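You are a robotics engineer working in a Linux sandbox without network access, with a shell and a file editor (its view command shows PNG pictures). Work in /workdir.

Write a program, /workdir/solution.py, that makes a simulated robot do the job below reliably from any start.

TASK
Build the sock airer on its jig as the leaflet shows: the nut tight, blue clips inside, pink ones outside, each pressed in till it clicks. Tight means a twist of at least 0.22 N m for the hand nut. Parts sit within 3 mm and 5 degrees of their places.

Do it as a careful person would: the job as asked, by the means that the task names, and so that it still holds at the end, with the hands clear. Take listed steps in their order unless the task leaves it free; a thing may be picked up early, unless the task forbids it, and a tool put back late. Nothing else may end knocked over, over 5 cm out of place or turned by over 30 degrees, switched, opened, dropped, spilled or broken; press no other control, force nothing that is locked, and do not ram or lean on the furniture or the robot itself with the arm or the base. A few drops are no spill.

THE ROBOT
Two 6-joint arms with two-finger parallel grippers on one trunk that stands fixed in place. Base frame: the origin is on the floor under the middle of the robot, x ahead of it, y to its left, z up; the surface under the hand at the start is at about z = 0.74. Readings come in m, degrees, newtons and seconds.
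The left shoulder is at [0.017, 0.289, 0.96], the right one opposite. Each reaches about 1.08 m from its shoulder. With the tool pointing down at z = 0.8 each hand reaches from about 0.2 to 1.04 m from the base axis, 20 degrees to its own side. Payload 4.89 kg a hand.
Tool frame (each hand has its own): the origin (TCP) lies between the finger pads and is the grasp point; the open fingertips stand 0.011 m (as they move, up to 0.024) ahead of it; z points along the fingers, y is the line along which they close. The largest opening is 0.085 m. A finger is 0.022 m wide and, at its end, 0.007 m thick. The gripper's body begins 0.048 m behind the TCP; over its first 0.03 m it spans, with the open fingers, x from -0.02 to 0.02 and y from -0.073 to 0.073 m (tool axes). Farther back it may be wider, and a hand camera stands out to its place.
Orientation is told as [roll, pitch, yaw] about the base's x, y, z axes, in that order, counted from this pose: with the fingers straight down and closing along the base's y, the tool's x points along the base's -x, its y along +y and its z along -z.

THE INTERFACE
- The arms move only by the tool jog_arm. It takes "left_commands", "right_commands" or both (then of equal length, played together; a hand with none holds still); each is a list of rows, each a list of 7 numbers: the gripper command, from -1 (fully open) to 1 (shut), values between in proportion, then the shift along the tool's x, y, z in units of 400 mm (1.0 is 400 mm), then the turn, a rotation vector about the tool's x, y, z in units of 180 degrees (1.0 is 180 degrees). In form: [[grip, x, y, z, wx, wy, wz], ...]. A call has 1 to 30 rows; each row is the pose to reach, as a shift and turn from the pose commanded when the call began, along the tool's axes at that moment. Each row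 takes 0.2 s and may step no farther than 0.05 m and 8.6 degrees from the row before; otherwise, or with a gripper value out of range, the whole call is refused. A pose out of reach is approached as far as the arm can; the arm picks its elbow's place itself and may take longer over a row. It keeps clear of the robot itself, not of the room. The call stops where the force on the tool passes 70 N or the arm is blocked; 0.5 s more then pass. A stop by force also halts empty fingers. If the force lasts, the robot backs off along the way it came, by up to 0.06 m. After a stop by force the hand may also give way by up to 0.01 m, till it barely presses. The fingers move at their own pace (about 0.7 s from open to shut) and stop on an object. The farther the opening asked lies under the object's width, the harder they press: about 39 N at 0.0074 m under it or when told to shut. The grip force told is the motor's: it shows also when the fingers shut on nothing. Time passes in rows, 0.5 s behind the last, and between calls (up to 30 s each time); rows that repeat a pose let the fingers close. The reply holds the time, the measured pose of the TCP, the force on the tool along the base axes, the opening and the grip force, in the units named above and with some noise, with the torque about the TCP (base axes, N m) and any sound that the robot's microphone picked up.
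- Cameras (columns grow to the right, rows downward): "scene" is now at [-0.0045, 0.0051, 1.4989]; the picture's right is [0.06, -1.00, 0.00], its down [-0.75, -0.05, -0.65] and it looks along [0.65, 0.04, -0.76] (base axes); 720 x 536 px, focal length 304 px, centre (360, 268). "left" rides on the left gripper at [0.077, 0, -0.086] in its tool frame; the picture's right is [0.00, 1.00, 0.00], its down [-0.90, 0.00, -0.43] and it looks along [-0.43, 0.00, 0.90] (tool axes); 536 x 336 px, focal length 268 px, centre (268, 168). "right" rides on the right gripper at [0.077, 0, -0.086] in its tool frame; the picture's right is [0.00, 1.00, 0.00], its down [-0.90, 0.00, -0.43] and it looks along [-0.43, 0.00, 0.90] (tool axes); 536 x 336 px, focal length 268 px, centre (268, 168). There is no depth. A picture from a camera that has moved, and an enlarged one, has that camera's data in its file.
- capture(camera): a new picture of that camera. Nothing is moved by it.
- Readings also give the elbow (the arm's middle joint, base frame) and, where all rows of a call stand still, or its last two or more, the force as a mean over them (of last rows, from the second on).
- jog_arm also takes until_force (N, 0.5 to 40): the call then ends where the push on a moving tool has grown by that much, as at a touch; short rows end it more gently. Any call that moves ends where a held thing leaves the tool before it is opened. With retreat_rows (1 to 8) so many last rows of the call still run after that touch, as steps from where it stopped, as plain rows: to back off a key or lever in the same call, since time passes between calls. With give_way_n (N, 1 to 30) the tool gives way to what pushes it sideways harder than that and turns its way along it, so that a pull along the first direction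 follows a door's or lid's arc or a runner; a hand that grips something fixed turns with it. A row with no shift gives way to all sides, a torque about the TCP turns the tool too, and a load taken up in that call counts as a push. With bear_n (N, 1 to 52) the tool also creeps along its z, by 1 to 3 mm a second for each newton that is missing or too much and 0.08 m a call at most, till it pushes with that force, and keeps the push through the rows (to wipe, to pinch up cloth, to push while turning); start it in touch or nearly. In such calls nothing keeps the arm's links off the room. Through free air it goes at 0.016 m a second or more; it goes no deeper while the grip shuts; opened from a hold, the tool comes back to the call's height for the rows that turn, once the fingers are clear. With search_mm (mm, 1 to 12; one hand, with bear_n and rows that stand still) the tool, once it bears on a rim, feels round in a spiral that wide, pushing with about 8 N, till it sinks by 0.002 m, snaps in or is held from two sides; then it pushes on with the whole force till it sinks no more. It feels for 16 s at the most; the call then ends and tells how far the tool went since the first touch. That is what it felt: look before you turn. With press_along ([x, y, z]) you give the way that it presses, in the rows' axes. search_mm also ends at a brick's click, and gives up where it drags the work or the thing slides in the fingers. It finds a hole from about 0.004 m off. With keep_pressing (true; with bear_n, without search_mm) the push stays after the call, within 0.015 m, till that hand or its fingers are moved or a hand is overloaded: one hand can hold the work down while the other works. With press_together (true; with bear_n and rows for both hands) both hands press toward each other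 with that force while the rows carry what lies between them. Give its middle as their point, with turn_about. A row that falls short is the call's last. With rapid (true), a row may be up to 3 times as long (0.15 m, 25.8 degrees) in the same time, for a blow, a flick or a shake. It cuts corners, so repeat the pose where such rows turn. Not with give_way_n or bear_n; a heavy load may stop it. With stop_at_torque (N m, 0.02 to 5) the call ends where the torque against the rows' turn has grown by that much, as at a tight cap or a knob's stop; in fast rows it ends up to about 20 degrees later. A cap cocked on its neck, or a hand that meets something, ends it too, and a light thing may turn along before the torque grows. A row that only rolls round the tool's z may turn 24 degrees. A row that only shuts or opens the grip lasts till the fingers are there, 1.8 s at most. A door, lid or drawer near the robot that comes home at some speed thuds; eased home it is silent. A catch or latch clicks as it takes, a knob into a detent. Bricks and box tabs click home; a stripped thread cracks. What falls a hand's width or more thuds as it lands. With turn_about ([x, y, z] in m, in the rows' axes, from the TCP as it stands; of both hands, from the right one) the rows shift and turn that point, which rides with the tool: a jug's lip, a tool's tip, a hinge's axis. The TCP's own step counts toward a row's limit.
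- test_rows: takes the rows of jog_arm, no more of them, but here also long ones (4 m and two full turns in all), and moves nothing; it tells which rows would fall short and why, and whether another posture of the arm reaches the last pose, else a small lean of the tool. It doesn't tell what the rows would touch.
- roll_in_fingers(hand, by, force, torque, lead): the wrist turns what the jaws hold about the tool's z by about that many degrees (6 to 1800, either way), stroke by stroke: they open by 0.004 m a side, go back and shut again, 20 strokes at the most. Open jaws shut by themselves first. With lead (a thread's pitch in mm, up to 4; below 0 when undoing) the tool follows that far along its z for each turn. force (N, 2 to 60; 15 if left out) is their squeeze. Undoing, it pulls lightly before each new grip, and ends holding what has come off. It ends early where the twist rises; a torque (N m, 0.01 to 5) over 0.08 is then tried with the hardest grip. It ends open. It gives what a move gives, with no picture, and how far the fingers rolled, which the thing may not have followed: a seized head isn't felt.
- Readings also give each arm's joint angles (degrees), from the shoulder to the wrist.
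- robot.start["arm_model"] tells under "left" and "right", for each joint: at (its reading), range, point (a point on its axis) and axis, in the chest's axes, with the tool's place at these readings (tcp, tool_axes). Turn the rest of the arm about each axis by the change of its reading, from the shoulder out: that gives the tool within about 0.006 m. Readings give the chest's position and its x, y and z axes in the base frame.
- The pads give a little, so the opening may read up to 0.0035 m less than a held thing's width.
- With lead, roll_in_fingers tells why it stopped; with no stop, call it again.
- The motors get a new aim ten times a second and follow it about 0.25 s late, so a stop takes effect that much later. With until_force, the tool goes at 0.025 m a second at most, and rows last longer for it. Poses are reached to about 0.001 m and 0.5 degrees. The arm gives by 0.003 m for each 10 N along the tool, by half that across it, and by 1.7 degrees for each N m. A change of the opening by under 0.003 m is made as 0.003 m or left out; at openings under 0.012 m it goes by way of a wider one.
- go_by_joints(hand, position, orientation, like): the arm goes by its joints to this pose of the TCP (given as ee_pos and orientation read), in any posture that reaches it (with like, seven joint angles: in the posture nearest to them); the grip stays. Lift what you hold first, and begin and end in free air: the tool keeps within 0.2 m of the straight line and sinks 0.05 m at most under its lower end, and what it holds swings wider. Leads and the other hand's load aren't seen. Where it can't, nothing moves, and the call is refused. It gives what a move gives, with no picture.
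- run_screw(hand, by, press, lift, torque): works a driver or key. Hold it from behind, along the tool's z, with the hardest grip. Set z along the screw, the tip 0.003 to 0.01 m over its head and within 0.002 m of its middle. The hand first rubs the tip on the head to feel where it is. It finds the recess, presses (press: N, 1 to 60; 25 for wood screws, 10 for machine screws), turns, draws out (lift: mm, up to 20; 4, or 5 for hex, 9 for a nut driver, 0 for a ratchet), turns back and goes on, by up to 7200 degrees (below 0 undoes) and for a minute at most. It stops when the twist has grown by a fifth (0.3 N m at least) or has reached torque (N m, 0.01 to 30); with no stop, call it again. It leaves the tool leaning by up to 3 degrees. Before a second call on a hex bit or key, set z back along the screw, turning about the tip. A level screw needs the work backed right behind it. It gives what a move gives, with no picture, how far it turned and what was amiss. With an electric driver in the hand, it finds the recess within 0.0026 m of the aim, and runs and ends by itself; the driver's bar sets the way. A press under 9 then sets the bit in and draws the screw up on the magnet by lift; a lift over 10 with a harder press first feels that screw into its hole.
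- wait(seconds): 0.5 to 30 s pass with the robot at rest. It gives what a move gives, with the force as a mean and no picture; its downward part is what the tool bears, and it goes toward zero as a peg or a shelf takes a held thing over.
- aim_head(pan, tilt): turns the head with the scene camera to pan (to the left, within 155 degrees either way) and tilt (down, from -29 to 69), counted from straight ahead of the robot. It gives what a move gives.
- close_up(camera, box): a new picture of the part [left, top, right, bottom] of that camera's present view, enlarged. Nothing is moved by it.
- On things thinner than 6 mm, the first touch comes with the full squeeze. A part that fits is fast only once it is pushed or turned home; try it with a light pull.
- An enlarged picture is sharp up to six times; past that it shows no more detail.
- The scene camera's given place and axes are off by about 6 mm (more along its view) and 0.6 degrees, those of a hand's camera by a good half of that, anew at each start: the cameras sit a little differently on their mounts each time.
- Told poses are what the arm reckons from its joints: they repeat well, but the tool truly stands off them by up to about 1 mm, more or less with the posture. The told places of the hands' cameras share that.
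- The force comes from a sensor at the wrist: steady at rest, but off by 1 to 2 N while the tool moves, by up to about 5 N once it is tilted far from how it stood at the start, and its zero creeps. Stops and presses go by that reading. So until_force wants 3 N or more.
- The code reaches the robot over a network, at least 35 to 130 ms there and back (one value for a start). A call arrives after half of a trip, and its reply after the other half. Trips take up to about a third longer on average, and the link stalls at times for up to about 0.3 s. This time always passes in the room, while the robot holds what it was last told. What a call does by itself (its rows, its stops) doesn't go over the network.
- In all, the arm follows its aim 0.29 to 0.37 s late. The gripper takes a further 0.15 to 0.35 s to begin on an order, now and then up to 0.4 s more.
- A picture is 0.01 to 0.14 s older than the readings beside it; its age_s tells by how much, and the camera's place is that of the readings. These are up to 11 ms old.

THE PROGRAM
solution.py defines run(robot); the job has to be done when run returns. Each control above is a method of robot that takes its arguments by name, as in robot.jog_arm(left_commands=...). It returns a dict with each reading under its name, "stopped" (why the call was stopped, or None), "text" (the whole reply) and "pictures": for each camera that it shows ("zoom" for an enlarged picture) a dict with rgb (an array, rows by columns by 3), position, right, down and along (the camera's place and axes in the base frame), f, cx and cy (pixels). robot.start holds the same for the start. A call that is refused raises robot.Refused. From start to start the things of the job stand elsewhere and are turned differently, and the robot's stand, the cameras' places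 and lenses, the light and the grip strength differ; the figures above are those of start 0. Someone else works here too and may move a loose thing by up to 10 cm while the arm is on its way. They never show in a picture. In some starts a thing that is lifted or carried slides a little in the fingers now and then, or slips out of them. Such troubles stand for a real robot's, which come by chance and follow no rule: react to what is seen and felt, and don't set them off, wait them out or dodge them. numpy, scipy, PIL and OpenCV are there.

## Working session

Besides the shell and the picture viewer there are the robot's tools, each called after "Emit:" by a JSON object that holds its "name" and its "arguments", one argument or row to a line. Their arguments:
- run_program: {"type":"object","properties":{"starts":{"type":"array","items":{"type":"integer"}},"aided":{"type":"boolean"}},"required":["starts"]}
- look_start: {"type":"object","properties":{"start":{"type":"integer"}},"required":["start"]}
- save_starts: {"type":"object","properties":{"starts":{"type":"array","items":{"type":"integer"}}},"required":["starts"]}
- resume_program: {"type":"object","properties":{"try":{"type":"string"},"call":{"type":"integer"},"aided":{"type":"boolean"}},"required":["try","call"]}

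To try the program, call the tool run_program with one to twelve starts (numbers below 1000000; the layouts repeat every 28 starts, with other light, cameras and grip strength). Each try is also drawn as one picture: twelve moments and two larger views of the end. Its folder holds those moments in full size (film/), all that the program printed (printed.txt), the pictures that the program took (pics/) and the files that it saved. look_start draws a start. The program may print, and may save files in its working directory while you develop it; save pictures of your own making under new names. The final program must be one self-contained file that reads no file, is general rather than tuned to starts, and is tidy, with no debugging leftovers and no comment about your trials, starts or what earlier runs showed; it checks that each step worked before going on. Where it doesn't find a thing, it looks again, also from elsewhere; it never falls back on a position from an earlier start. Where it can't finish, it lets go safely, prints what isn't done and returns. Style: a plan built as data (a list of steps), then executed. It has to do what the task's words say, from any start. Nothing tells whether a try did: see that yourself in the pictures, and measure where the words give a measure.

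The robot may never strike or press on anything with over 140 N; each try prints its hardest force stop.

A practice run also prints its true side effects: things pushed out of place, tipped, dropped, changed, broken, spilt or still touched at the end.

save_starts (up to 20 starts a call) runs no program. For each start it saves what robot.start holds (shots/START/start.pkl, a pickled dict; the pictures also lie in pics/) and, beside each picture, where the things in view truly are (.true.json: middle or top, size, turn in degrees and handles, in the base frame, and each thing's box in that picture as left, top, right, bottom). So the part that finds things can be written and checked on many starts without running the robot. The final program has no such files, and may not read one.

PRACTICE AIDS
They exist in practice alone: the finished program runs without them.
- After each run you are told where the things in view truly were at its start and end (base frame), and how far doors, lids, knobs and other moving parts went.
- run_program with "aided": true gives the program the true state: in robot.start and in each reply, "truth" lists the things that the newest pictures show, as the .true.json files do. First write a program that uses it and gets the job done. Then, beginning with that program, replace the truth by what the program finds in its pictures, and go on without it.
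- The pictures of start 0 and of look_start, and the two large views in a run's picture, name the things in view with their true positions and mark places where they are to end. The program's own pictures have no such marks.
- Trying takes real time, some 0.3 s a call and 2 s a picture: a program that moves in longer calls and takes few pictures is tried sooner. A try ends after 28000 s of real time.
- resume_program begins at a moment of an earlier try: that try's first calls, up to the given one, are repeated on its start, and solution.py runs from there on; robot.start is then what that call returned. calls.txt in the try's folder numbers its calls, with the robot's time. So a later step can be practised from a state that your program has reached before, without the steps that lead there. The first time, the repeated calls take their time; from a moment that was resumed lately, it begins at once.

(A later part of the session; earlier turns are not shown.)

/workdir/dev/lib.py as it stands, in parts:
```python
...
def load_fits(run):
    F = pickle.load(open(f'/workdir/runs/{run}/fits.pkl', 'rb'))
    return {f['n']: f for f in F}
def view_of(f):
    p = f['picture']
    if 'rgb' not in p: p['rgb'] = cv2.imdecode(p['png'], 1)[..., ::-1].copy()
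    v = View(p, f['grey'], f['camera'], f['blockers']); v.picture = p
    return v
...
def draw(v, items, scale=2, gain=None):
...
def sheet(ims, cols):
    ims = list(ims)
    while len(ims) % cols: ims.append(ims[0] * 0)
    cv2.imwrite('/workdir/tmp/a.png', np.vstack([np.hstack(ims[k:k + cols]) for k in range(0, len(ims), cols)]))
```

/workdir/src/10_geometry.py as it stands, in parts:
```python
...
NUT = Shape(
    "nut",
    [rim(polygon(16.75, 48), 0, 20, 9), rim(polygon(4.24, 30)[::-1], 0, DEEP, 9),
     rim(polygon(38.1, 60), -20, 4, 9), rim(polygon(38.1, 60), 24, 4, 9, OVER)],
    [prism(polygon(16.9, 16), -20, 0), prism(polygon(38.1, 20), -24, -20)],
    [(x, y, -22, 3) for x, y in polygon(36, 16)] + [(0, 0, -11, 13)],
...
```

```bash
cd /workdir && cat src/30_hand.py && for s in 5 23; do echo == $s; awk '/CHECKPOINT.*try_nut_drag/{p=1} p' runs/051_start$s/log.txt | grep -v '^  fit' | cut -c1-260 | head -70; done
```

```text
# ---------------------------------------------------------------- the robot

DOWNWARD = turn("y", 180)
CAMERA_MOUNT = pose((0.077, 0, -0.086)) @ turn("y", -25.49) @ turn("z", 90)
GAZE = np.array([-0.225, 0, 0.974])  # a line of sight, in the tool's axes, that is clear of the fingers
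FULL_OPENING, FINGERTIP = 0.085, 0.0245
ROLL_LIMIT = 171
POSE_STEP, TURN_STEP = 1 * MM, 0.5  # the arm takes its aim in these steps
GIVE = 0.3 * MM  # how far the arm yields to each newton
ROW_UNITS = (0.4, 0.4, 0.4, 180, 180, 180)


def drawn_back(width):
    """How far the fingertips draw back as they open to this width."""
    return 13 * MM * (width / FULL_OPENING) ** 3


class Hand:
    """One arm with its gripper and camera."""

    def __init__(self, robot, name):
        self.robot, self.name, self.reading = robot, name, robot.start
        self.opening, self.heard = FULL_OPENING, ""
        self.load = self.hold = None  # the part in the fingers, and its pose in the tool's axes
        self.mount, self.grey = CAMERA_MOUNT, grey_of(robot.start["pictures"][name])
        self.field = View(robot.start["pictures"][name], self.grey)
        model = robot.start["arm_model"][name]
        point, axis, tcp = np.array(model["point"]), np.array(model["axis"]), np.array(model["tcp"])
        self.shoulder = point[0] + robot.start["chest position"]
        self.upper_arm = np.linalg.norm(np.cross(point[3] - point[1], axis[1]))
        self.forearm = np.linalg.norm(np.cross(point[4] - point[3], axis[1]))
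        self.tool_length = abs((tcp - point[5]) @ axis[6])
        self.wrist_length = abs((tcp - point[5]) @ axis[5])
        self.offset = (point[5] - point[0]) @ axis[1]
        self.rest = pose((0.36, 0.6 * np.sign(self.shoulder[1]), 1.08)) @ DOWNWARD

    def read(self, what):
        return self.reading[f"{self.name}_{what}"]

    @property
    def pose(self):
        return pose(self.read("ee_pos")) @ turn("xyz", self.read("orientation")) @ DOWNWARD

    @property
    def width(self):
        return self.read("grip_width")

    @property
    def load_pose(self):
        return self.pose @ self.hold

    # Kinematics

    def wrist(self, position, pointing):
        """The wrist's two centres, the axis between them and the normal of the arm's plane."""
        outer = position - self.tool_length * pointing
        x, y, _ = outer - self.shoulder
        heading = np.arctan2(y, x) - np.arcsin(np.clip(self.offset / np.hypot(x, y), -1, 1))
        normal = np.array([-np.sin(heading), np.cos(heading), 0])
        axis = unit(np.cross(pointing, normal))
        return outer, outer - self.wrist_length * axis, axis, normal

    def roll(self, T):
        axis = self.wrist(T[:3, 3], T[:3, 2])[2]
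        return np.degrees(np.arctan2(-T[:3, 1] @ axis, -T[:3, 0] @ axis))

    def posed(self, position, pointing, roll):
        axis = self.wrist(position, pointing)[2]
        return pose(position, np.c_[-axis, np.cross(axis, pointing), pointing]) @ nudge((0, 0, 0, 0, 0, -roll))

    def spare_reach(self, T):
        _, inner, _, normal = self.wrist(T[:3, 3], T[:3, 2])
        length = np.linalg.norm(inner - self.offset * normal - self.shoulder)
        return min(self.upper_arm + self.forearm - 8 * MM - length, length - 0.2)

    def reaches(self, T, spare=0.0):
        return self.spare_reach(T) >= spare and abs(self.roll(T)) < ROLL_LIMIT - 500 * spare

    def body(self, T, width):
        """Balls that fill the fingers, the gripper, its camera and the wrist."""
        half = width / MM / 2
        side = [(x, half + 3.5, 18.5, 6) for x in (-5, 5)] + [(x, half + 7, z, 7.5) for x in (-5, 5) for z in (10, -4)]
        side += [(0, half + 17, -27, 15), (0, half + 26, -44, 16), (0, 0.4 * half + 44, -68, 19), (0, 25, -92, 22)]
        middle = [(0, 0, -70, 23), (83, 0, -99, 21), (55, 0, -114, 14), (-43, 0, -101, 26)]
        middle += [(0, 0, z, 45) for z in (-128, -165, -205)]
        balls = np.array(side + [(x, -y, z, r) for x, y, z, r in side] + middle) * MM
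        outer, inner, _, normal = self.wrist(T[:3, 3], T[:3, 2])
        joints = [outer, inner] + [inner - k * self.offset * normal for k in (0.5, 1, 1.3)]
        joints += [joints[3] + k * (self.shoulder - joints[3]) for k in (0.12, 0.24)]
        return np.vstack([balls_at(T, balls), np.c_[joints, np.full(len(joints), 0.065)]])

    def solids(self, T, width):
        """What the other hand has to keep clear of."""
        return self.blockers(T, width) + [prism(rectangle(-70, 105, -70, 70), -310, -78, T)]

    def line(self, start, goal, step):
        """Poses from start to goal, with the wrist rolling the way that its range allows."""
        rolls = self.roll(start), self.roll(goal)
        count = max(1, int(np.ceil(apart(start, goal)[0] / step)), int(abs(rolls[1] - rolls[0]) / 8))
        while True:
            path = [self.posed(start[:3, 3] * (1 - k) + goal[:3, 3] * k, unit(start[:3, 2] * (1 - k) + goal[:3, 2] * k),
                               rolls[0] * (1 - k) + rolls[1] * k) for k in np.linspace(0, 1, count + 1)]
            widest = max(apart(a, b)[1] for a, b in zip(path, path[1:]))
            if widest < 7.8 or count > 200:
                return path[1:]
            count = int(count * widest / 7.8) + 1

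    # Motion

    def order(self, control, **arguments):
        """Calls one of the robot's controls and notes what was heard; returns why it stopped early, or None."""
        try:
            self.reading = control(**arguments)
        except self.robot.Refused as refusal:
            raise Trouble(f"the robot refused an order: {refusal}")
        self.heard += "".join(line for line in self.reading["text"].splitlines() if line.startswith("heard"))
        return self.reading["stopped"]

    def play(self, path, **options):
        """Runs through the poses; returns why the arm stopped early, or None."""
        grip = float(np.clip(1 - 2 * self.opening / FULL_OPENING, -1, 1))
        for first in range(0, len(path), 30):
            rows = [[grip, *(twist(inv(self.pose) @ T) / ROW_UNITS).tolist()] for T in path[first:first + 30]]
            if self.order(self.robot.jog_arm, **{f"{self.name}_commands": rows}, **options):
                return self.reading["stopped"]
        return None

    def follow(self, path):
        stopped = self.play(path)
        distance, angle = apart(self.pose, path[-1])
        if stopped:
            raise Trouble(stopped)
        if np.linalg.norm(self.read("ft_force")) > 25:
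            self.give_way()
            raise Trouble(f"the {self.name} hand has met something")
        if distance > 0.012 or angle > 3:
            raise Trouble(f"the {self.name} hand did not get where it was sent")

    def give_way(self):
        """Backs off from what pushes on the tool."""
        for _ in range(5):
            force = np.array(self.read("ft_force"))
            if np.linalg.norm(force) > 8:
                self.play([moved(self.pose, force * GIVE)] * 2)

    def move(self, goal, step=0.02):
        if not self.reaches(goal, -4 * MM):
            raise Trouble(f"a pose is out of the {self.name} hand's reach")
        self.follow(self.line(self.pose, goal, step))

    def settle(self, goal, key=(0, 0, 0)):
        """Brings the key point (in the tool's axes) as near to its place as the arm's steps allow."""
        target = apply(goal, key)
        for _ in range(4):
            here = self.pose
            nearest = np.round(twist(goal @ inv(here))[3:] / TURN_STEP)
            options = []
            for extra in itertools.product((0, -1, 1), repeat=3):
                T = pose(here[:3, 3], nudge(np.r_[0, 0, 0, (nearest + extra) * TURN_STEP])[:3, :3] @ here[:3, :3])
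                options.append(pose(np.round((target - apply(T, key)) / POSE_STEP) * POSE_STEP) @ T)

            def cost(T):
                return np.linalg.norm((apply(T, key) - target) * (1, 1, 0.3)) + 0.5 * MM * apart(T, goal)[1] ** 2

            best = min(options, key=cost)
            if cost(here) < cost(best) + 0.2 * MM:
                return
            self.move(best)

    def feel(self, way, force, step=2 * MM):
        """Shifts the tool until it meets this force, and leaves it unloaded; returns whether it met anything."""
        count = max(1, int(np.ceil(np.linalg.norm(way) / step)))
        path = [pose(np.asarray(way) * k) @ self.pose for k in np.linspace(0, 1, min(count, 30) + 1)[1:]]
        if self.play(path, until_force=force):
            return True
        if apart(self.pose, path[-1])[0] < 3 * MM:
            return False
        self.play([moved(self.pose, (self.pose - path[-1])[:3, 3])] * 2)
        return True

    def grip(self, opening):
        if opening != self.opening:
            self.opening = opening
            self.play([self.pose] * 2)

    def pause(self):
        self.order(self.robot.wait, seconds=0.5)

    # Sight

    def blockers(self, T, width):
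        """Solids for the fingers and the palm."""
        half, tip = width / MM / 2, (FINGERTIP - drawn_back(width)) / MM + 1
        solids = [prism(rectangle(-21, 21, -70, 70), -90, -47, T)]
        for side in (T, T @ turn("z", 180)):
            solids += [prism(rectangle(-12, 12, half - 0.7, half + 15), -20, tip, side),
                       prism(rectangle(-17, 17, min(half + 0.6, 20), half + 45), -50, tip - 39, side)]
        return solids

    def outlook(self, T):
        """A view that tells what the camera would have in sight from this pose of the tool."""
        view = self.field.behind(self.blockers(T, self.width))
        view.camera = T @ self.mount
        return view

    def snap(self, points=None, margin=0.008):
        """A new view from the hand's camera, enlarged to these points if any are given."""
        whole = self.outlook(self.pose)
        size = np.array(whole.image.shape[1::-1], float)
        zoom = 1.0
        if points is not None:
            pixels, room = whole.project(points), margin * whole.scale(points)[:, None]
            low, high = (pixels - room).min(0).clip(0, size), (pixels + room).max(0).clip(0, size)
            zoom = min(6.0, (size / np.maximum(high - low, 1)).min())
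        if zoom < 1.1:
            picture = self.robot.capture(camera=self.name)["pictures"][self.name]
        else:
            corner = ((low + high - size / zoom) / 2).clip(0, size - size / zoom)
            box = np.r_[corner, corner + size / zoom].tolist()
            picture = self.robot.close_up(camera=self.name, box=box)["pictures"]["zoom"]
        return View(picture, self.grey, whole.camera, whole.blockers)


== 5
CHECKPOINT 154 try_nut_drag
DRAG_FREE [639.8 279.7 763.2 | 0.00 -0.00 -30.04]
    t348.0 l 2  [0.6392, 0.2801, 0.8051] [-0.3, -0.2, -29.9] F [1.0, -0.5, -0.7] w 0.0035 0.1 
    t349.8 l 5  [0.64, 0.2801, 0.8241] [-0.3, 0.3, -0.4] F [0.8, -0.3, -0.2] w 0.0035 0.1 
    t356.5 l 30 {'until_force': 4} [0.6402, 0.2799, 0.7905] [-0.3, 0.3, -0.4] F [0.4, -0.1, -0.4] w 0.0035 0.1 
    t358.3 l 11 {'until_force': 4} [0.6404, 0.28, 0.7878] [-0.3, 0.3, -0.4] F [0.9, -0.1, 0.3] w 0.0035 0.0 stopped in row 6 (left hand): touch
    t362.3 l 12 {'until_force': 20} [0.6285, 0.2591, 0.7875] [-0.1, -0.2, 0.0] F [1.8, 2.0, 6.7] w 0.0 18.8 
    t363.4 l 5  [0.6277, 0.2591, 0.8031] [-0.1, 0.0, 0.0] F [0.7, 0.1, -0.1] w 0.002 0.0 stopped in row 3 (left hand): the held thing left the tool; the commanded pose is now the measured one
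TROUBLE stopped in row 3 (left hand): the held thing left the tool; the commanded pose is now the measured one
CHECKPOINT 162 try_nut_drag
DRAG_FREE [639.8 279.7 763.2 | 0.00 -0.00 -30.04]
    t397.3 l 5  [0.6399, 0.2799, 0.8233] [-0.2, -0.1, 30.1] F [0.6, -0.9, -0.1] w 0.002 0.1 
    t404.1 l 30 {'until_force': 4} [0.64, 0.2794, 0.7892] [-0.2, -0.1, 30.1] F [0.8, -0.2, -0.2] w 0.002 0.2 
    t405.5 l 11 {'until_force': 4} [0.64, 0.2793, 0.7876] [-0.2, -0.1, 30.1] F [0.4, -0.2, 0.1] w 0.002 0.1 stopped in row 4 (left hand): touch
    t408.6 l 12 {'until_force': 20} [0.6281, 0.2591, 0.7875] [-0.1, -0.2, 30.2] F [1.7, 1.6, 6.4] w 0.0 19.2 
    t409.8 l 5  [0.6266, 0.2584, 0.8035] [0.0, 0.0, 30.2] F [0.6, -0.4, -0.1] w 0.002 0.1 stopped in row 3 (left hand): the held thing left the tool; the commanded pose is now the measured one
TROUBLE stopped in row 3 (left hand): the held thing left the tool; the commanded pose is now the measured one
CHECKPOINT 169 try_nut_drag
DRAG_FREE [639.8 279.7 763.2 | 0.00 -0.00 -30.04]
    t443.7 l 5  [0.6403, 0.2795, 0.8232] [-0.1, 0.0, 59.9] F [0.4, -0.6, -0.5] w 0.002 0.0 
    t450.5 l 30 {'until_force': 4} [0.6391, 0.2791, 0.7894] [-0.1, 0.0, 59.8] F [1.0, -0.4, -0.1] w 0.002 0.0 
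    t453.4 l 11 {'until_force': 4} [0.6397, 0.2791, 0.779] [-0.1, 0.0, 59.8] F [-0.4, -0.2, 0.1] w 0.002 0.1 
    t455.2 l 5  [0.6397, 0.2798, 0.8124] [-0.1, 0.0, 59.8] F [0.1, 0.2, -0.5] w 0.002 0.0 
DRAG_FREE -> True [627.3 258.1 763.2 | 0.00 -0.00 -30.04]
    t457.2 l 6  [0.63, 0.2607, 0.9783] [-0.1, 0.0, 58.0] F [0.4, -0.2, -0.6] w 0.002 0.1 
    t459.8 l 2  [0.6301, 0.2607, 0.9782] [-0.1, 0.0, 58.0] F [0.0, -0.3, -0.4] w 0.0853 0.1 
TAKE_STOCK -> pc6 bc6 yn0 ga6 wb1
TAKE_STOCK -> pc6 bc6 yn1 ga6 wb1
CHECKPOINT 176 try_board
DRAG_BOARD [693.4 -135.0 809.2 | 0.00 -0.00 143.47]
    t471.4 r 2  [0.3589, -0.6, 1.0807] [-0.2, 0.0, 0.0] F [-0.1, -0.1, -0.3] w 0.0035 0.1 
    t475.1 l 15  [0.3619, 0.6007, 1.0812] [0.1, 0.2, -0.1] F [0.8, -0.3, 0.0] w 0.0853 0.1 
    t481.6 r 28  [0.7147, -0.2362, 0.8125] [0.2, -0.1, 149.9] F [0.1, -0.2, 0.2] w 0.0035 0.1 
    t488.3 r 30 {'until_force': 4} [0.7151, -0.2365, 0.779] [0.2, 0.0, 149.9] F [0.1, -0.2, 0.3] w 0.0035 0.1 
    t489.7 r 11 {'until_force': 4} [0.715, -0.2365, 0.779] [0.2, 0.0, 149.9] F [-0.3, -0.3, 0.5] w 0.0035 0.0 stopped in row 4 (right hand): touch
    t493.6 r 12 {'until_force': 20} [0.7001, -0.2615, 0.7787] [0.1, 0.1, 150.0] F [0.9, -0.5, 6.3] w 0.0 1.7 
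    t494.7 r 5  [0.6995, -0.2615, 0.7932] [0.0, 0.0, 150.1] F [-0.3, 0.1, -0.7] w 0.002 0.0 stopped in row 3 (right hand): the held thing left the tool; the commanded pose is now the measured one
TROUBLE stopped in row 3 (right hand): the held thing left the tool; the commanded pose is now the measured one
CHECKPOINT 185 try_board
DRAG_BOARD [693.4 -135.0 809.2 | 0.00 -0.00 143.47]
    t514.7 r 34  [0.7148, -0.2369, 0.8126] [0.0, 0.0, -29.8] F [-0.3, 0.4, -0.3] w 0.002 0.1 
    t521.4 r 30 {'until_force': 4} [0.7153, -0.2371, 0.7791] [0.0, 0.0, -29.8] F [-0.2, 0.3, 0.5] w 0.002 0.1 
    t522.7 r 11 {'until_force': 4} [0.7152, -0.237, 0.7791] [0.0, 0.0, -29.8] F [-0.2, -0.2, 0.0] w 0.002 0.2 stopped in row 3 (right hand): touch
    t527.0 r 12 {'until_force': 20} [0.7, -0.262, 0.7788] [0.0, -0.3, -30.0] F [-0.3, 0.6, 5.8] w 0.0 19.0 
    t528.1 r 5  [0.6998, -0.2622, 0.7934] [0.0, -0.3, -30.0] F [-0.2, 0.3, -0.8] w 0.002 0.1 stopped in row 3 (right hand): the held thing left the tool; the commanded pose is now the measured one
TROUBLE stopped in row 3 (right hand): the held thing left the tool; the commanded pose is now the measured one
CHECKPOINT 193 try_board
DRAG_BOARD [693.4 -135.0 809.2 | 0.00 -0.00 143.47]
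    t547.7 r 32  [0.6732, -0.2065, 0.8119] [0.0, 0.2, 150.3] F [0.1, 0.4, -0.4] w 0.002 0.1 
    t554.7 r 30 {'until_force': 4} [0.6734, -0.2064, 0.779] [-0.1, 0.1, 150.3] F [0.1, 0.0, 0.1] w 0.002 0.1 stopped in row 30 (right hand): touch
    t558.7 r 12 {'until_force': 20} [0.6578, -0.2324, 0.7788] [0.1, 0.0, 150.0] F [-1.4, -1.4, 6.6] w 0.0 19.0 
    t559.8 r 5  [0.6574, -0.2324, 0.7947] [0.1, 0.0, 150.0] F [0.2, 0.1, -0.2] w 0.002 0.0 stopped in row 3 (right hand): the held thing left the tool; the commanded pose is now the measured one
TROUBLE stopped in row 3 (right hand): the held thing left the tool; the commanded pose is now the measured one
    t568.8 r 28  [0.3601, -0.6001, 1.0799] [0.1, 0.0, 0.2] F [0.1, 0.1, -0.6] w 0.002 0.0 
FINAL arm2(168 -54.9 -70 y86 t0) arm3(207 -116.4 -70 y67 t0) arm2(275 -5.3 -70 y3 t0) arm2(314 -73.5 -70 y10 t0) arm2(339 186.5 -70 y-72 t0) arm2(444 85.1 -70 y23 t0) clip4(173 96.0 -39 y-67 t0) clip5(201 -60.3 -39 y54 t0) clip4(215 114.4 -39 y-67 t0) clip5(23
REAL 567 s, cpu 171 s
== 23
CHECKPOINT 172 try_nut_drag
DRAG_FREE [600.3 239.8 763.9 | 0.00 0.00 119.85]
    t394.1 l 2  [0.6001, 0.2398, 0.8046] [0.1, -0.2, -30.0] F [-0.4, 0.0, -0.4] w 0.0032 0.1 
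    t395.9 l 5  [0.6001, 0.2401, 0.8248] [0.1, -0.1, -0.2] F [-0.2, -0.1, -0.5] w 0.0032 0.1 
    t402.7 l 30 {'until_force': 4} [0.6006, 0.2397, 0.7904] [0.1, 0.0, -0.3] F [-0.1, -0.6, 0.1] w 0.0032 0.1 
    t404.3 l 11 {'until_force': 4} [0.6008, 0.2398, 0.7883] [0.1, 0.0, -0.3] F [0.3, 0.1, 0.5] w 0.0032 0.0 stopped in row 5 (left hand): touch
    t407.5 l 12 {'until_force': 20} [0.5889, 0.2182, 0.788] [-0.2, -0.2, 0.0] F [0.9, 2.4, 6.7] w 0.0 22.5 
    t408.6 l 5  [0.5878, 0.218, 0.8009] [-0.3, -0.2, 0.0] F [-0.2, -0.6, -0.2] w 0.002 0.1 stopped in row 3 (left hand): the held thing left the tool; the commanded pose is now the measured one
TROUBLE stopped in row 3 (left hand): the held thing left the tool; the commanded pose is now the measured one
CHECKPOINT 180 try_nut_drag
DRAG_FREE [600.3 239.8 763.9 | 0.00 0.00 119.85]
    t442.8 l 5  [0.6002, 0.2398, 0.8242] [0.1, -0.4, 30.1] F [-0.5, 0.1, -0.3] w 0.002 0.1 
    t449.6 l 30 {'until_force': 4} [0.6, 0.2395, 0.7906] [0.1, -0.3, 30.0] F [0.0, 0.0, 0.2] w 0.002 0.1 
    t451.3 l 11 {'until_force': 4} [0.6001, 0.2397, 0.7883] [0.1, -0.3, 30.0] F [0.0, 0.5, 0.6] w 0.002 0.0 stopped in row 5 (left hand): touch
    t454.5 l 12 {'until_force': 20} [0.5881, 0.2184, 0.7884] [0.0, -0.5, 30.0] F [1.5, 2.0, 6.3] w 0.0015 0.1 
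    t456.2 l 5  [0.5872, 0.2181, 0.819] [0.1, -0.3, 30.0] F [-0.4, -0.1, -0.3] w 0.002 0.0 
DRAG_FREE -> True [587.7 218.2 763.9 | 0.00 0.00 119.85]
    t458.1 l 5  [0.5944, 0.2224, 0.9745] [-0.1, 0.1, 30.0] F [0.0, 0.2, -0.4] w 0.002 0.1 
    t460.1 l 2  [0.5943, 0.2223, 0.9745] [-0.1, 0.1, 30.0] F [-0.1, 0.2, 0.0] w 0.0852 0.0 
TAKE_STOCK -> pc6 bc6 yn0 ga6 wb1
TAKE_STOCK -> pc6 bc6 yn1 ga6 wb1
CHECKPOINT 188 try_board
DRAG_BOARD [730.5 -222.7 809.9 | 0.00 0.00 160.39]
DRAG_BOARD -> False
    t463.9 l 13  [0.3592, 0.5995, 1.0796] [-0.1, 0.0, 0.2] F [0.5, -0.4, -0.1] w 0.0852 0.1 
FINAL arm5(216 63.5 -71 y-38 t0) arm2(232 -75.5 -71 y78 t0) arm2(320 -64.0 -71 y-71 t0) arm1(332 103.1 -71 y-68 t0) arm1(402 -104.0 -71 y-1 t0) arm1(492 22.9 -71 y-43 t0) clip5(177 -97.4 -40 y10 t0) clip4(217 89.5 -40 y70 t0) clip5(228 -88.6 -40 y10 t0) clip5(
REAL 456 s, cpu 175 s
```

```bash
cd /workdir && awk '/CHECKPOINT.*flip/{p=1} p' runs/051_start27/log.txt | grep -v '^    t\|settle' | cut -c1-260 | head -120
```

```text
CHECKPOINT 65 flip
  fit 51 nut yellow [770.0 63.9 763.6 | -0.00 -0.00 11.42] seen 0.94 of 93 f 626
PICK -> [4.5 0.0 16.3 | -66.00 0.00 90.00] key [-17.43   0.    26.02]
  fit 52 nut yellow [520.5 158.8 795.7 | 120.47 0.13 -0.05] seen 0.91 of 82 f 526
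  fit 53 nut yellow [520.5 158.8 795.7 | 120.47 0.13 -0.05] seen 0.91 of 82 f 526
MEASURE_HOLD -> [5.1 0.0 15.8 | -66.27 -0.01 90.02] key [-16.84   0.02  25.48]
MEASURE_HOLD -> err(tool) [106.02  27.29 -59.36] tilt true 0 est 120.5 foot err -67.8
  fit 54 nut yellow [516.8 159.6 762.3 | 119.90 -2.56 4.44] seen 0.15 of 130 f 608
CHECKPOINT 82 take_nut
TAKE_STOCK -> pc6 bc6 yn0 ga6 wb1
  fit 55 nut yellow [498.5 183.2 763.6 | 0.00 -0.00 60.02] seen 0.32 of 102 f 268
TAKE_STOCK -> pc6 bc6 yn0 ga6 wb1
EXAMINE yellow [500.96 180.08 747.6 ]
CARVE -> 5270
MAKE_OUT nut 5270 [504.8 176.6 762.4 | -174.68 18.16 48.03] -> [503.2 175.3 740.4 | 179.74 -0.39 140.15] seen 0.98
  fit 56 nut yellow [503.2 175.3 740.4 | 179.74 -0.39 140.15] seen 0.98 of 46 f 457
  fit 57 nut yellow [503.2 175.3 740.4 | 179.74 -0.39 140.15] seen 0.98 of 62 f 520
  fit 58 nut yellow [503.2 175.3 740.4 | 179.74 -0.39 140.15] seen 0.98 of 54 f 461
  fit 59 nut yellow [503.2 175.3 740.4 | 179.74 -0.39 140.15] seen 0.98 of 36 f 433
  fit 60 nut yellow [503.2 175.3 740.4 | 179.74 -0.39 140.15] seen 0.98 of 36 f 463
CHOOSE_GRASP -> cost 295 left yellow nut at [503.2 175.3 740.4 | 179.74 -0.39 140.15] tool [500.3 183.3 760.0 | -0.06 59.53 110.10] hold [-12.6 0.0 17.3 | -139.11 -48.59 -49.11] rolls 100 138 spare 0.064 0.244 STAGED [520.0 160.0 783.8 | 51.06 -53.41 -147.02]
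  fit 61 nut yellow [502.9 175.5 740.4 | 179.74 -0.40 139.89] seen 1.00 of 40 f 553
PICK -> [-12.4 0.0 17.1 | -139.11 -48.59 -49.11] key [ 8.37 -0.    5.11]
  fit 62 nut yellow [519.9 160.4 817.6 | 51.92 -53.85 -148.06] seen 1.00 of 26 f 451
  fit 63 nut yellow [519.9 160.6 817.5 | 51.57 -53.66 -147.63] seen 1.00 of 26 f 451
MEASURE_HOLD -> [-12.6 -0.2 17.8 | -139.51 -48.19 -48.58] key [ 8.09 -0.08  5.67]
MEASURE_HOLD -> err(tool) [117.59  26.72 -38.27] tilt true 0 est 68.7 foot err -68.8
  fit 64 nut yellow [520.0 163.0 785.0 | 54.97 -53.41 -147.02] seen 0.00 of 62 f 512
TAKE_STOCK -> pc6 bc6 yn0 ga6 wb1
  fit 65 nut yellow [543.4 125.6 763.6 | 0.00 0.00 80.00] seen 0.60 of 123 f 268
TAKE_STOCK -> pc6 bc6 yn1 ga6 wb1
CHOOSE_GRASP -> None
CHOOSE_GRASP -> cost 2 left yellow nut at [543.4 125.6 763.6 | 0.00 0.00 80.00] tool [543.4 125.6 770.6 | 0.00 -0.00 -160.00] hold [-0.0 -0.0 7.0 | 0.00 0.00 120.00] rolls -142 -150 spare 0.253 0.100
  fit 66 nut yellow [539.6 122.6 763.6 | 0.00 0.00 80.12] seen 0.36 of 115 f 667
PICK -> moved
TAKE_STOCK -> pc6 bc6 yn0 ga6 wb1
  fit 67 nut yellow [542.1 123.8 763.6 | -0.00 0.00 10.24] seen 0.73 of 97 f 268
TAKE_STOCK -> pc6 bc6 yn1 ga6 wb1
CHOOSE_GRASP -> None
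CHOOSE_GRASP -> cost 2 left yellow nut at [542.1 123.8 763.6 | -0.00 0.00 10.24] tool [542.1 123.8 770.6 | -0.00 -0.00 -139.76] hold [-0.0 -0.0 7.0 | 0.00 0.00 -150.00] rolls -122 -120 spare 0.253 0.100
  fit 68 nut yellow [539.7 121.9 763.6 | -0.00 0.00 10.18] seen 0.30 of 118 f 667
PICK -> moved
TAKE_STOCK -> pc6 bc6 yn0 ga6 wb1
  fit 69 nut yellow [542.0 123.4 763.6 | 0.00 0.00 15.00] seen 0.70 of 98 f 268
TAKE_STOCK -> pc6 bc6 yn1 ga6 wb1
CHOOSE_GRASP -> None
CHOOSE_GRASP -> cost 2 left yellow nut at [542.0 123.4 763.6 | 0.00 0.00 15.00] tool [542.0 123.4 770.6 | -0.00 -0.00 -135.00] hold [-0.0 -0.0 7.0 | 0.00 0.00 -150.00] rolls -117 -120 spare 0.253 0.100
  fit 70 nut yellow [539.6 121.0 763.6 | -0.00 0.00 15.02] seen 0.36 of 119 f 666
PICK -> moved
TAKE_STOCK -> pc6 bc6 yn0 ga6 wb1
  fit 71 nut yellow [536.5 119.3 763.6 | -0.00 -0.00 74.99] seen 0.58 of 97 f 268
TAKE_STOCK -> pc6 bc6 yn0 ga6 wb1
EXAMINE yellow [539.37 122.   747.6 ]
CARVE -> 2215
MAKE_OUT nut 2215 [538.1 133.2 754.2 | 153.69 -0.79 1.54] -> [536.4 120.8 727.9 | 171.31 -6.69 -98.98] seen 1.00
  fit 72 nut yellow [536.4 120.8 727.9 | 171.31 -6.69 -98.98] seen 1.00 of 60 f 453
  fit 73 nut yellow [536.4 120.8 727.9 | 171.31 -6.69 -98.98] seen 1.00 of 35 f 434
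  fit 74 nut yellow [536.4 120.8 727.9 | 171.31 -6.69 -98.98] seen 1.00 of 49 f 457
  fit 75 nut yellow [536.4 120.8 727.9 | 171.31 -6.69 -98.98] seen 1.00 of 51 f 536
  fit 76 nut yellow [536.4 120.8 727.9 | 171.31 -6.69 -98.98] seen 1.00 of 43 f 484
CHOOSE_GRASP -> None
CHOOSE_GRASP -> None
DRAG_FREE [536.4 120.8 727.9 | 171.31 -6.69 -98.98]
DRAG_FREE -> True [533.7 96.0 727.9 | 171.31 -6.69 -98.98]
TAKE_STOCK -> pc6 bc6 yn0 ga6 wb1
  fit 77 nut yellow [545.1 108.6 763.6 | 0.00 0.00 71.95] seen 0.72 of 96 f 268
TAKE_STOCK -> pc6 bc6 yn1 ga6 wb1
CHOOSE_GRASP -> None
CHOOSE_GRASP -> cost 2 left yellow nut at [545.1 108.6 763.6 | 0.00 0.00 71.95] tool [545.1 108.6 770.6 | -0.00 -0.00 -168.05] hold [-0.0 -0.0 7.0 | 0.00 0.00 120.00] rolls -149 -150 spare 0.264 0.100
  fit 78 nut yellow [538.8 107.9 763.6 | 0.00 0.00 77.01] seen 0.35 of 114 f 667
PICK -> moved
TAKE_STOCK -> pc6 bc6 yn0 ga6 wb1
  fit 79 nut yellow [541.3 108.0 763.6 | 0.00 -0.00 75.00] seen 0.70 of 98 f 268
TAKE_STOCK -> pc6 bc6 yn1 ga6 wb1
CHOOSE_GRASP -> None
CHOOSE_GRASP -> cost 2 left yellow nut at [541.3 108.0 763.6 | 0.00 -0.00 75.00] tool [541.3 108.0 770.6 | -0.00 -0.00 -135.00] hold [-0.0 -0.0 7.0 | 0.00 -0.00 150.00] rolls -116 -120 spare 0.261 0.100
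  fit 80 nut yellow [540.7 104.9 763.6 | 0.00 0.00 75.07] seen 0.38 of 114 f 666
PICK -> moved
TAKE_STOCK -> pc6 bc6 yn0 ga6 wb1
  fit 81 nut yellow [541.8 107.1 763.6 | 0.00 -0.00 80.00] seen 0.65 of 97 f 268
TAKE_STOCK -> pc6 bc6 yn1 ga6 wb1
CHOOSE_GRASP -> None
CHOOSE_GRASP -> cost 2 left yellow nut at [541.8 107.1 763.6 | 0.00 -0.00 80.00] tool [541.8 107.1 770.6 | -0.00 -0.00 -160.00] hold [-0.0 -0.0 7.0 | 0.00 0.00 120.00] rolls -140 -150 spare 0.262 0.100
  fit 82 nut yellow [538.5 106.8 763.6 | 0.00 -0.00 79.99] seen 0.35 of 114 f 664
PICK -> moved
TROUBLE no hand can take the yellow nut to its place
CHECKPOINT 165 take_nut
TAKE_STOCK -> pc6 bc6 yn0 ga6 wb1
  fit 83 nut yellow [541.3 108.1 763.6 | 0.00 -0.00 74.99] seen 0.70 of 98 f 268
TAKE_STOCK -> pc6 bc6 yn1 ga6 wb1
CHOOSE_GRASP -> None
CHOOSE_GRASP -> cost 2 left yellow nut at [541.3 108.1 763.6 | 0.00 -0.00 74.99] tool [541.3 108.1 770.6 | -0.00 -0.00 -165.01] hold [-0.0 -0.0 7.0 | 0.00 0.00 120.00] rolls -146 -150 spare 0.261 0.100
  fit 84 nut yellow [538.0 106.7 763.6 | 0.00 -0.00 75.05] seen 0.35 of 114 f 665
PICK -> moved
TAKE_STOCK -> pc6 bc6 yn0 ga6 wb1
  fit 85 nut yellow [541.4 108.3 763.6 | 0.00 0.00 59.99] seen 0.71 of 99 f 268
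TAKE_STOCK -> pc6 bc6 yn1 ga6 wb1
CHOOSE_GRASP -> None
CHOOSE_GRASP -> cost 2 left yellow nut at [541.4 108.3 763.6 | 0.00 0.00 59.99] tool [541.4 108.3 770.6 | 0.00 0.00 -0.01] hold [-0.0 -0.0 7.0 | -0.00 0.00 -60.00] rolls 19 30 spare 0.261 0.100
  fit 86 nut yellow [540.0 108.2 763.6 | 0.00 0.00 60.30] seen 0.28 of 115 f 664
PICK -> moved
TAKE_STOCK -> pc6 bc6 yn0 ga6 wb1
  fit 87 nut yellow [544.9 108.5 763.6 | 0.00 0.00 59.96] seen 0.71 of 98 f 268
TAKE_STOCK -> pc6 bc6 yn1 ga6 wb1
CHOOSE_GRASP -> None
CHOOSE_GRASP -> cost 2 left yellow nut at [544.9 108.5 763.6 | 0.00 0.00 59.96] tool [544.9 108.5 770.6 | -0.00 -0.00 179.96] hold [-0.0 -0.0 7.0 | 0.00 0.00 120.00] rolls -161 -150 spare 0.264 0.100
  fit 88 nut yellow [539.0 108.3 763.6 | 0.00 0.00 59.70] seen 0.38 of 114 f 668
PICK -> moved
TAKE_STOCK -> pc6 bc6 yn0 ga6 wb1
  fit 89 nut yellow [541.3 108.5 763.6 | 0.00 0.00 60.00] seen 0.73 of 98 f 268
TAKE_STOCK -> pc6 bc6 yn1 ga6 wb1
CHOOSE_GRASP -> None
CHOOSE_GRASP -> cost 2 left yellow nut at [541.3 108.5 763.6 | 0.00 0.00 60.00] tool [541.3 108.5 770.6 | 0.00 -0.00 180.00] hold [-0.0 -0.0 7.0 | 0.00 0.00 120.00] rolls -161 -150 spare 0.261 0.100
  fit 90 nut yellow [538.7 108.7 763.6 | 0.00 0.00 59.99] seen 0.33 of 116 f 666
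PICK -> moved
TAKE_STOCK -> pc6 bc6 yn0 ga6 wb1
  fit 91 nut yellow [541.5 108.7 763.6 | 0.00 0.00 60.00] seen 0.74 of 98 f 268
TAKE_STOCK -> pc6 bc6 yn1 ga6 wb1
CHOOSE_GRASP -> None
CHOOSE_GRASP -> cost 2 left yellow nut at [541.5 108.7 763.6 | 0.00 0.00 60.00] tool [541.5 108.7 770.6 | 0.00 -0.00 180.00] hold [-0.0 -0.0 7.0 | 0.00 0.00 120.00] rolls -161 -150 spare 0.261 0.100
```

```bash
cd /workdir && cat dev/lib.py | head -60 && python - <<'E'
import sys; sys.path.insert(0,'dev')
from lib import *
fs=load_fits('runs/051_start27')
sheet([f for f in fs if f['n'] in (54,57,63,64,66,72,73,75,78)],'tmp/a.png')
E
```

```text
# offline access to the program's pieces
import glob, json, pickle, cv2, numpy as np
np.set_printoptions(suppress=True, precision=3, linewidth=200)
exec(compile(''.join(open(f).read() for f in sorted(glob.glob('/workdir/src/*.py'))), 'src', 'exec'))
def load_pic(path):
    path = path.replace('.png', '').replace('.json', '')
    j = json.load(open(path + '.json'))
    j['rgb'] = cv2.imread(path + '.png')[..., ::-1].copy()
    return j
def fmt(T):
    return '[%.1f %.1f %.1f | %.2f %.2f %.2f]' % (*(T[:3, 3] * 1000), *Rotation.from_matrix(T[:3, :3]).as_euler('xyz', degrees=True))
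def load_fits(run):
    F = pickle.load(open(f'/workdir/runs/{run}/fits.pkl', 'rb'))
    return {f['n']: f for f in F}
def view_of(f):
    p = f['picture']
    if 'rgb' not in p: p['rgb'] = cv2.imdecode(p['png'], 1)[..., ::-1].copy()
    v = View(p, f['grey'], f['camera'], f['blockers']); v.picture = p
    return v
SHAPES = {s.name: s for s in list(globals().values()) if isinstance(s, Shape)}
def draw(v, items, scale=2, gain=None):
    rgb = v.picture['rgb']
    gain = gain or min(3, 200 / np.percentile(rgb, 97))
    im = cv2.resize((rgb[..., ::-1] * gain).clip(0, 255).astype(np.uint8), None, fx=scale, fy=scale, interpolation=cv2.INTER_CUBIC)
    for shape, T, col in items:
        pts = v.edges(shape, T)[0]
        if len(pts):
            for u in (v.project(apply(T, pts)) + 0.5) * scale - 0.5:
                cv2.circle(im, tuple(np.round(u * 8).astype(int)), 6, col, -1, cv2.LINE_AA, 3)
    return im
import io, zlib, types
def load_bench(run, call):
    cls = dict(Grasp=Grasp, Bench=Bench, Hand=Hand, Part=Part, View=View, **{'S' + n: s for n, s in SHAPES.items()})
    class U(pickle.Unpickler):
        def persistent_load(self, k):
            return None if k == 'robot' else np.zeros(k[1], np.float32) if isinstance(k, tuple) else cls[k]
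    return U(io.BytesIO(zlib.decompress(pickle.load(open(f'/workdir/runs/{run}/checkpoints.pkl', 'rb'))[call][1]))).load()
def matched(v, S, col, T, k=1.1, tol=0.4):
    im = draw(v, [], k)
    for u in (v.project(apply(T, v.edges(S, T)[0])) + .5) * k - .5: cv2.circle(im, tuple(u.round().astype(int)), 1, (255, 0, 0), -1)
    M = v.match(S, col, T, 0.5 * MM); d = v.misses(M, T); sc = v.scale(T[:3, 3])
    for u, e in zip((M[1] + .5) * k - .5, d): cv2.circle(im, tuple(u.round().astype(int)), 1, (0, 255, 0) if abs(e) < max(1.2, tol * MM * sc) else (0, 0, 255), -1)
    return im
def sheet(ims, cols):
    ims = list(ims)
    while len(ims) % cols: ims.append(ims[0] * 0)
    cv2.imwrite('/workdir/tmp/a.png', np.vstack([np.hstack(ims[k:k + cols]) for k in range(0, len(ims), cols)]))Traceback (most recent call last):
  File "<stdin>", line 3, in <module>
  File "/workdir/dev/lib.py", line 13, in load_fits
    F = pickle.load(open(f'/workdir/runs/{run}/fits.pkl', 'rb'))
                    ~~~~^^^^^^^^^^^^^^^^^^^^^^^^^^^^^^^^^^^^^^^
FileNotFoundError: [Errno 2] No such file or directory: '/workdir/runs/runs/051_start27/fits.pkl'
```

```bash
cd /workdir && cat src/50_parts.py
```

```text
# ---------------------------------------------------------------- finding the parts

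COUNTS = {(CLIP, "pink"): 6, (CLIP, "blue"): 6, (NUT, "yellow"): 1, (ARM, "green"): 6}
FOOTPRINTS = {  # length, width and level of the patch that a lying thing makes, and the height of its top
    ARM: (0.124, 0.017, 0.008, ARM_HEIGHT),
    NUT: (0.066, 0.066, 0.004, NUT_HEIGHT),
    BOARD: (0.144, 0.180, 0.014, BOARD_HEIGHT),
}


def patches(bench, view, shape, colour, least=0.5):
    """Rough poses of the things of this kind that lie on the table."""
    length, width, level, top = FOOTPRINTS[shape]
    plan = view.plan(colour, bench.table + level)
    return [pose((x, y, bench.table + top)) @ turn("z", yaw) for x, y, yaw in spot_patches(plan, length, width, least)]


def locate(view, shape, colour, T):
    """From a rough pose, that of a thing which is shifted or turned on its ground, and the share of its edges seen."""
    play = play_on(T[2, :3], 20, 10)
    if shape is BOARD:
        T = view.best_of(shape, colour, spread(T, span(12, 3), span(12, 3), yaws=span(6, 2)), 3 * MM)
    T, seen = fit([view], shape, colour, T, play, 5 * MM)
    if shape is ARM and tilt_of(T) < 1:
        guesses = [view.best_of(shape, colour, spread(T @ turn("z", yaw), span(45, 1)), 1 * MM) for yaw in (0, 180)]
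        T, seen = best_seen(fit([view], shape, colour, guess, play, 1.8 * MM) for guess in guesses)
    if shape is CLIP and 0.2 < seen < 0.6:  # sides that are seen at a graze mirror the ground
        T, seen = fit([view], shape, None, T, play, 1.8 * MM)
    return T, seen


def stands_at(view, colour, T):
    """Whether the view shows a clip of this colour at this pose."""
    return lookup(view.mask(colour), view.project(apply(T, CLIP_HEAD))[None]).mean() > 0.5


def under_jig(bench, place):
    return hidden(place[None], place + UP, JIG.solids_at(bench.jig.pose))[0]


def pointings_for(bench, place):
    """Five ways to look at a place: from above and from all round or, under the jig, from low down outside."""
    if under_jig(bench, place):
        return [leaning(50, bearing(bench.jig.pose[:3, 3] - place) + swing) for swing in (0, 25, 50, -25, -50)]
    return [-UP] + [leaning(35, heading) for heading in range(0, 360, 90)]


def round_jig(bench, radius, heading):
    """A place just over the table, so far from the jig's axis."""
    return apply(pose((*bench.jig.pose[:2, 3], bench.table + 0.012)) @ turn("z", heading), (radius, 0, 0))


def look_at(bench, place, pointing, distance=0.32, reach=None):
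    """A hand's view of a place, enlarged to this reach round it if one is given."""
    ring, hand = np.c_[polygon(1, 8), np.zeros(8)], bench.nearer_hand(place)
    bench.go(hand, bench.viewpoint(hand, place + 0.05 * ring, distance, pointing=pointing))
    hand.grip(FULL_OPENING)
    return hand.snap(None if reach is None else place + reach * ring)


def find_posts(bench):
    """Looks under the jig for its posts."""
    place = round_jig(bench, 0.1, 180)
    view = look_at(bench, place, pointings_for(bench, place)[0]).behind(bench.solids())
    wood = view.mask("wood")

    def share(T):
        points = apply(T, POSTS.edges[:, :3])
        return np.average(lookup(wood, view.project(points)[None])[0], weights=view.shows(points) + 1e-9)

    T = max(spread(bench.jig.pose, yaws=range(90)), key=share)
    if share(T) < 0.5:
        raise Trouble("the jig's posts are not made out")
    bench.parts.append(Part(POSTS, None, T, fixed=True))


def standing_clips(bench):
    return [part for colour in CLIP_HOLES for part in bench.loose(CLIP, colour) if not part.fallen]


def take_stock(bench, view, shape, colour):
    """Brings the list up to date with the things of this kind that a view shows lying ready."""
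    view = view.behind(bench.solids([part for part in bench.parts if not part.fixed]))
    for T in patches(bench, view, shape, colour):
        T, seen = locate(view, shape, colour, T)
        new, olds = Part(shape, colour, T), bench.loose(shape, colour)
        if seen < 0.6 or view.shows(new.points).mean() < (0.75 if shape is BOARD else 0.55):
            continue
        if all(apart(old.pose, T)[0] > 0.012 for old in olds):
            bench.ground = cv2.convexHull(np.float32([*bench.ground, *new.points[:, :2]]))[:, 0]
            bench.parts = [part for part in bench.parts if shape is ARM or part not in olds] + [new]
            if shape is BOARD:
                bench.parts = [part for part in bench.parts if part not in standing_clips(bench)]
                bench.parts += [Part(CLIP, tint, seat) for seat in T @ BOARD_SEATS for tint in CLIP_HOLES
                                if stands_at(view, tint, seat)]
        elif shape is BOARD:
            change = max((T @ turn("z", yaw) @ inv(olds[0].pose) for yaw in (0, 180)), key=np.trace)
            for part in olds + standing_clips(bench):
                part.pose = change @ part.pose


def accounted_for(bench, colour, margin):
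    """Solids round the known parts of this colour."""
    return [solid for part in bench.parts if part.colour == colour for solid in part.shape.solids_at(part.pose, margin)]


def strays(bench, view, colour, margin):
    """The places, on the table or on the jig, at which a view shows this colour though no known part is there."""
    view, eye = view.behind(bench.solids(bench.parts) + accounted_for(bench, colour, margin)), view.camera[:3, 3]
    for x, y in spot_blotches(view.plan(colour, bench.table + 0.008)):
        place = np.array([[x, y, bench.table + 0.008]])
        if hidden(place, eye, JIG.solids_at(bench.jig.pose))[0]:
            place = view.on_level(view.project(place), bench.jig.pose[2, 3] + 0.008)
        yield place[0]


def carve(bench, views, colour, place):
    """The points of the largest unknown lump round a place that has this colour from all sides."""
    levels = np.arange(bench.table + 0.002, bench.table + 0.16, 0.003) - place[2]
    grid = place + np.stack(np.meshgrid(span(0.1, 0.003), span(0.1, 0.003), levels), -1)
    points, known = grid.reshape(-1, 3), accounted_for(bench, colour, 2 * MM)
    coloured = np.array([lookup(view.mask(colour), view.project(grid.reshape(-1, len(levels), 3))).ravel() > 0.5
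                         for view in views])
    votes, likely = np.zeros(len(points)), np.flatnonzero(coloured.sum(0) >= 2)
    for view, has in zip(views, coloured[:, likely]):
        explained = hidden(view.on_level(view.project(points[likely]), bench.table), view.camera[:3, 3], known)
        votes[likely] += view.shows(points[likely]) * np.where(has, ~explained, -len(views))
    labels, count = ndimage.label((votes >= 2).reshape(grid.shape[:3]), np.ones((3, 3, 3)))
    return grid[labels == np.bincount(labels.ravel())[1:].argmax() + 1] if count else points[:0]


def principal_pose(points):
    """A pose in the middle of the points, with x along their length."""
    axes = np.linalg.svd(points - points.mean(0), full_matrices=False)[2].T
    axes[:, 2] = np.cross(axes[:, 0], axes[:, 1])
    return pose(axes @ np.percentile(points @ axes, (2, 98), axis=0).mean(0), axes)


def ribbed_face(views, T):
    """The pose of an arm that lies at T or the other way up, told by its ribs where they show clear of its outline."""
    def ribs_seen(view, face):
        def clear(points):
            pixels, outline = (view.project(apply(face, each)) for each in (points, ARM.edges[:, :3]))
            return (np.linalg.norm(pixels[:, None] - outline, axis=2) > 4).all(1)

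        found = view.match(RIBS, "green", face, 0.3 * MM)
        near = np.abs(view.misses(found, face)) < 1.5
        return clear(found[0][near]).sum() - 0.2 * clear(view.edges(RIBS, face)[0]).sum()

    return max((T @ face for face in ARM_FACES), key=lambda face: sum(ribs_seen(view, face) for view in views))


def squared_up(views, shape, colour, T):
    """Fits that start from the part lying flat, on each of the sides that are turned down at T."""
    colour = None if shape is CLIP else colour
    for side in pose(shape.points.mean(0)) @ SIDES_UP:
        if tilt_of(T @ side) < 70:
            flat = levelled(T @ side) @ inv(side)
            flat, _ = fit(views, shape, colour, flat, (20, 20, 20, *play_on(flat[2, :3], 20, 10)[3:]), 4 * MM)
            yield fit(views, shape, colour, flat, [20] * 6, 3 * MM)


def make_out(views, shape, colour, lump):
    """The pose, in any posture, of the part that makes this lump, and the share of its edges seen."""
    seen_as, own, found = principal_pose(lump), inv(principal_pose(shape.edges[:, :3])), []
    clearest = max(views, key=lambda view: view.shows(lump).sum() * np.ptp(view.project(lump), axis=0).max())
    for end, roll in itertools.product((0, 180), range(0, 180, 30)):
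        poses = spread(seen_as @ turn("YX", (end, roll)), span(30, 1), span(4, 2), span(4, 2)) @ own
        T, _ = fit(views, shape, colour, clearest.best_of(shape, colour, poses, 1.5 * MM), [20] * 6, 6 * MM)
        found.append(fit(views, shape, colour, T, [20] * 6, 3 * MM))
    T, seen = best_seen(each for each in found if apply(each[0], shape.points)[:, 2].min() > lump[:, 2].min() - 0.012)
    if 0 < seen < 0.9:
        T, seen = best_seen([(T, seen), *squared_up(views, shape, colour, T)])
    return ribbed_face(views, T) if shape is ARM and seen else T, seen


def examine(bench, shape, colour, place):
    """Looks at a place from five sides for a part that has come to lie there."""
    views = [look_at(bench, place, pointing, 0.26, 0.09).behind(bench.solids(margin=1 * MM))
             for pointing in pointings_for(bench, place)]
    lump = carve(bench, views, colour, place)
    T, seen = make_out(views, shape, colour, lump) if len(lump) > 30 else (None, 0)
    if seen > 0.6:
        part = Part(shape, colour, levelled(T) if tilt_of(T) < 3 else T)
        height = T[2, 3] - bench.table - (BOARD_HEIGHT + CLIP_HEIGHT if shape is CLIP else FOOTPRINTS[shape][3])
        part.fallen = tilt_of(T) >= 3 or abs(height) > 3 * MM
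        part.pose = part.pose if part.fallen else raised(part.pose, -height)
        bench.parts.append(part)


def places_to_look(bench, shape, colour):
    """Where a part went missing, where the head sees this colour, round and under the jig, all over the table."""
    level = bench.table + 0.012
    yield from (np.r_[place, level] for place in bench.lost[:2])
    view = bench.head_view()
    if shape is CLIP:
        boards = patches(bench, view.behind(JIG.solids_at(bench.jig.pose)), BOARD, "wood", 0.25)
        yield from (T[:3, 3] for T in boards[:2])
    for place in strays(bench, view, colour, 0.015):
        if all(np.linalg.norm(part.points - place, axis=1).min() > 0.025 for part in bench.loose(shape, colour)):
            yield place
    yield from (round_jig(bench, 0.23, heading) for heading in (0, 50, -50, 100, -100, 150, -150))
    yield from (round_jig(bench, 0.09, heading) for heading in (-70, -120, 180, 120, 70))
    yield from np.array(list(itertools.product((0.5, 0.8), (0.5, 0.25, -0.25, -0.5), [level])))


def search(bench, shape, colour, anyhow):
    """Looks about until all parts of this kind are known: lying ready, or anyhow. Returns whether they are."""
    def missing():
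        return sum((part.shape, part.colour) == (shape, colour) for part in bench.parts) < COUNTS[shape, colour]

    places = places_to_look(bench, shape, colour)
    while missing():
        place = next(places, None)
        if place is None:
            return False
        with contextlib.suppress(NoWay):
            view = look_at(bench, place, pointings_for(bench, place)[0])
            if not under_jig(bench, place):
                for kind in ((BOARD, "wood"), (NUT, "yellow"), (ARM, "green"))[:2 if anyhow else 3]:
                    take_stock(bench, view, *kind)
            for spot in strays(bench, view, colour, 4 * MM) if anyhow else ():
                if missing():
                    examine(bench, shape, colour, spot)
    return True


def find_parts(bench):
    for shape, colour in COUNTS:
        if not (search(bench, shape, colour, False) or search(bench, shape, colour, True)):
            raise Trouble(f"a {colour} {shape.name} is not to be found")
```

```bash
cd /workdir && python - <<'E'
import sys; sys.path.insert(0,'dev')
from lib import *
fs=load_fits('051_start27')
sheet([draw(view_of(fs[n]),[(NUT,fs[n]['R'],(0,0,255))],1) for n in (54,57,63,64,66,72,73,75,78)],3)
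E
```

```text
(no output)
```

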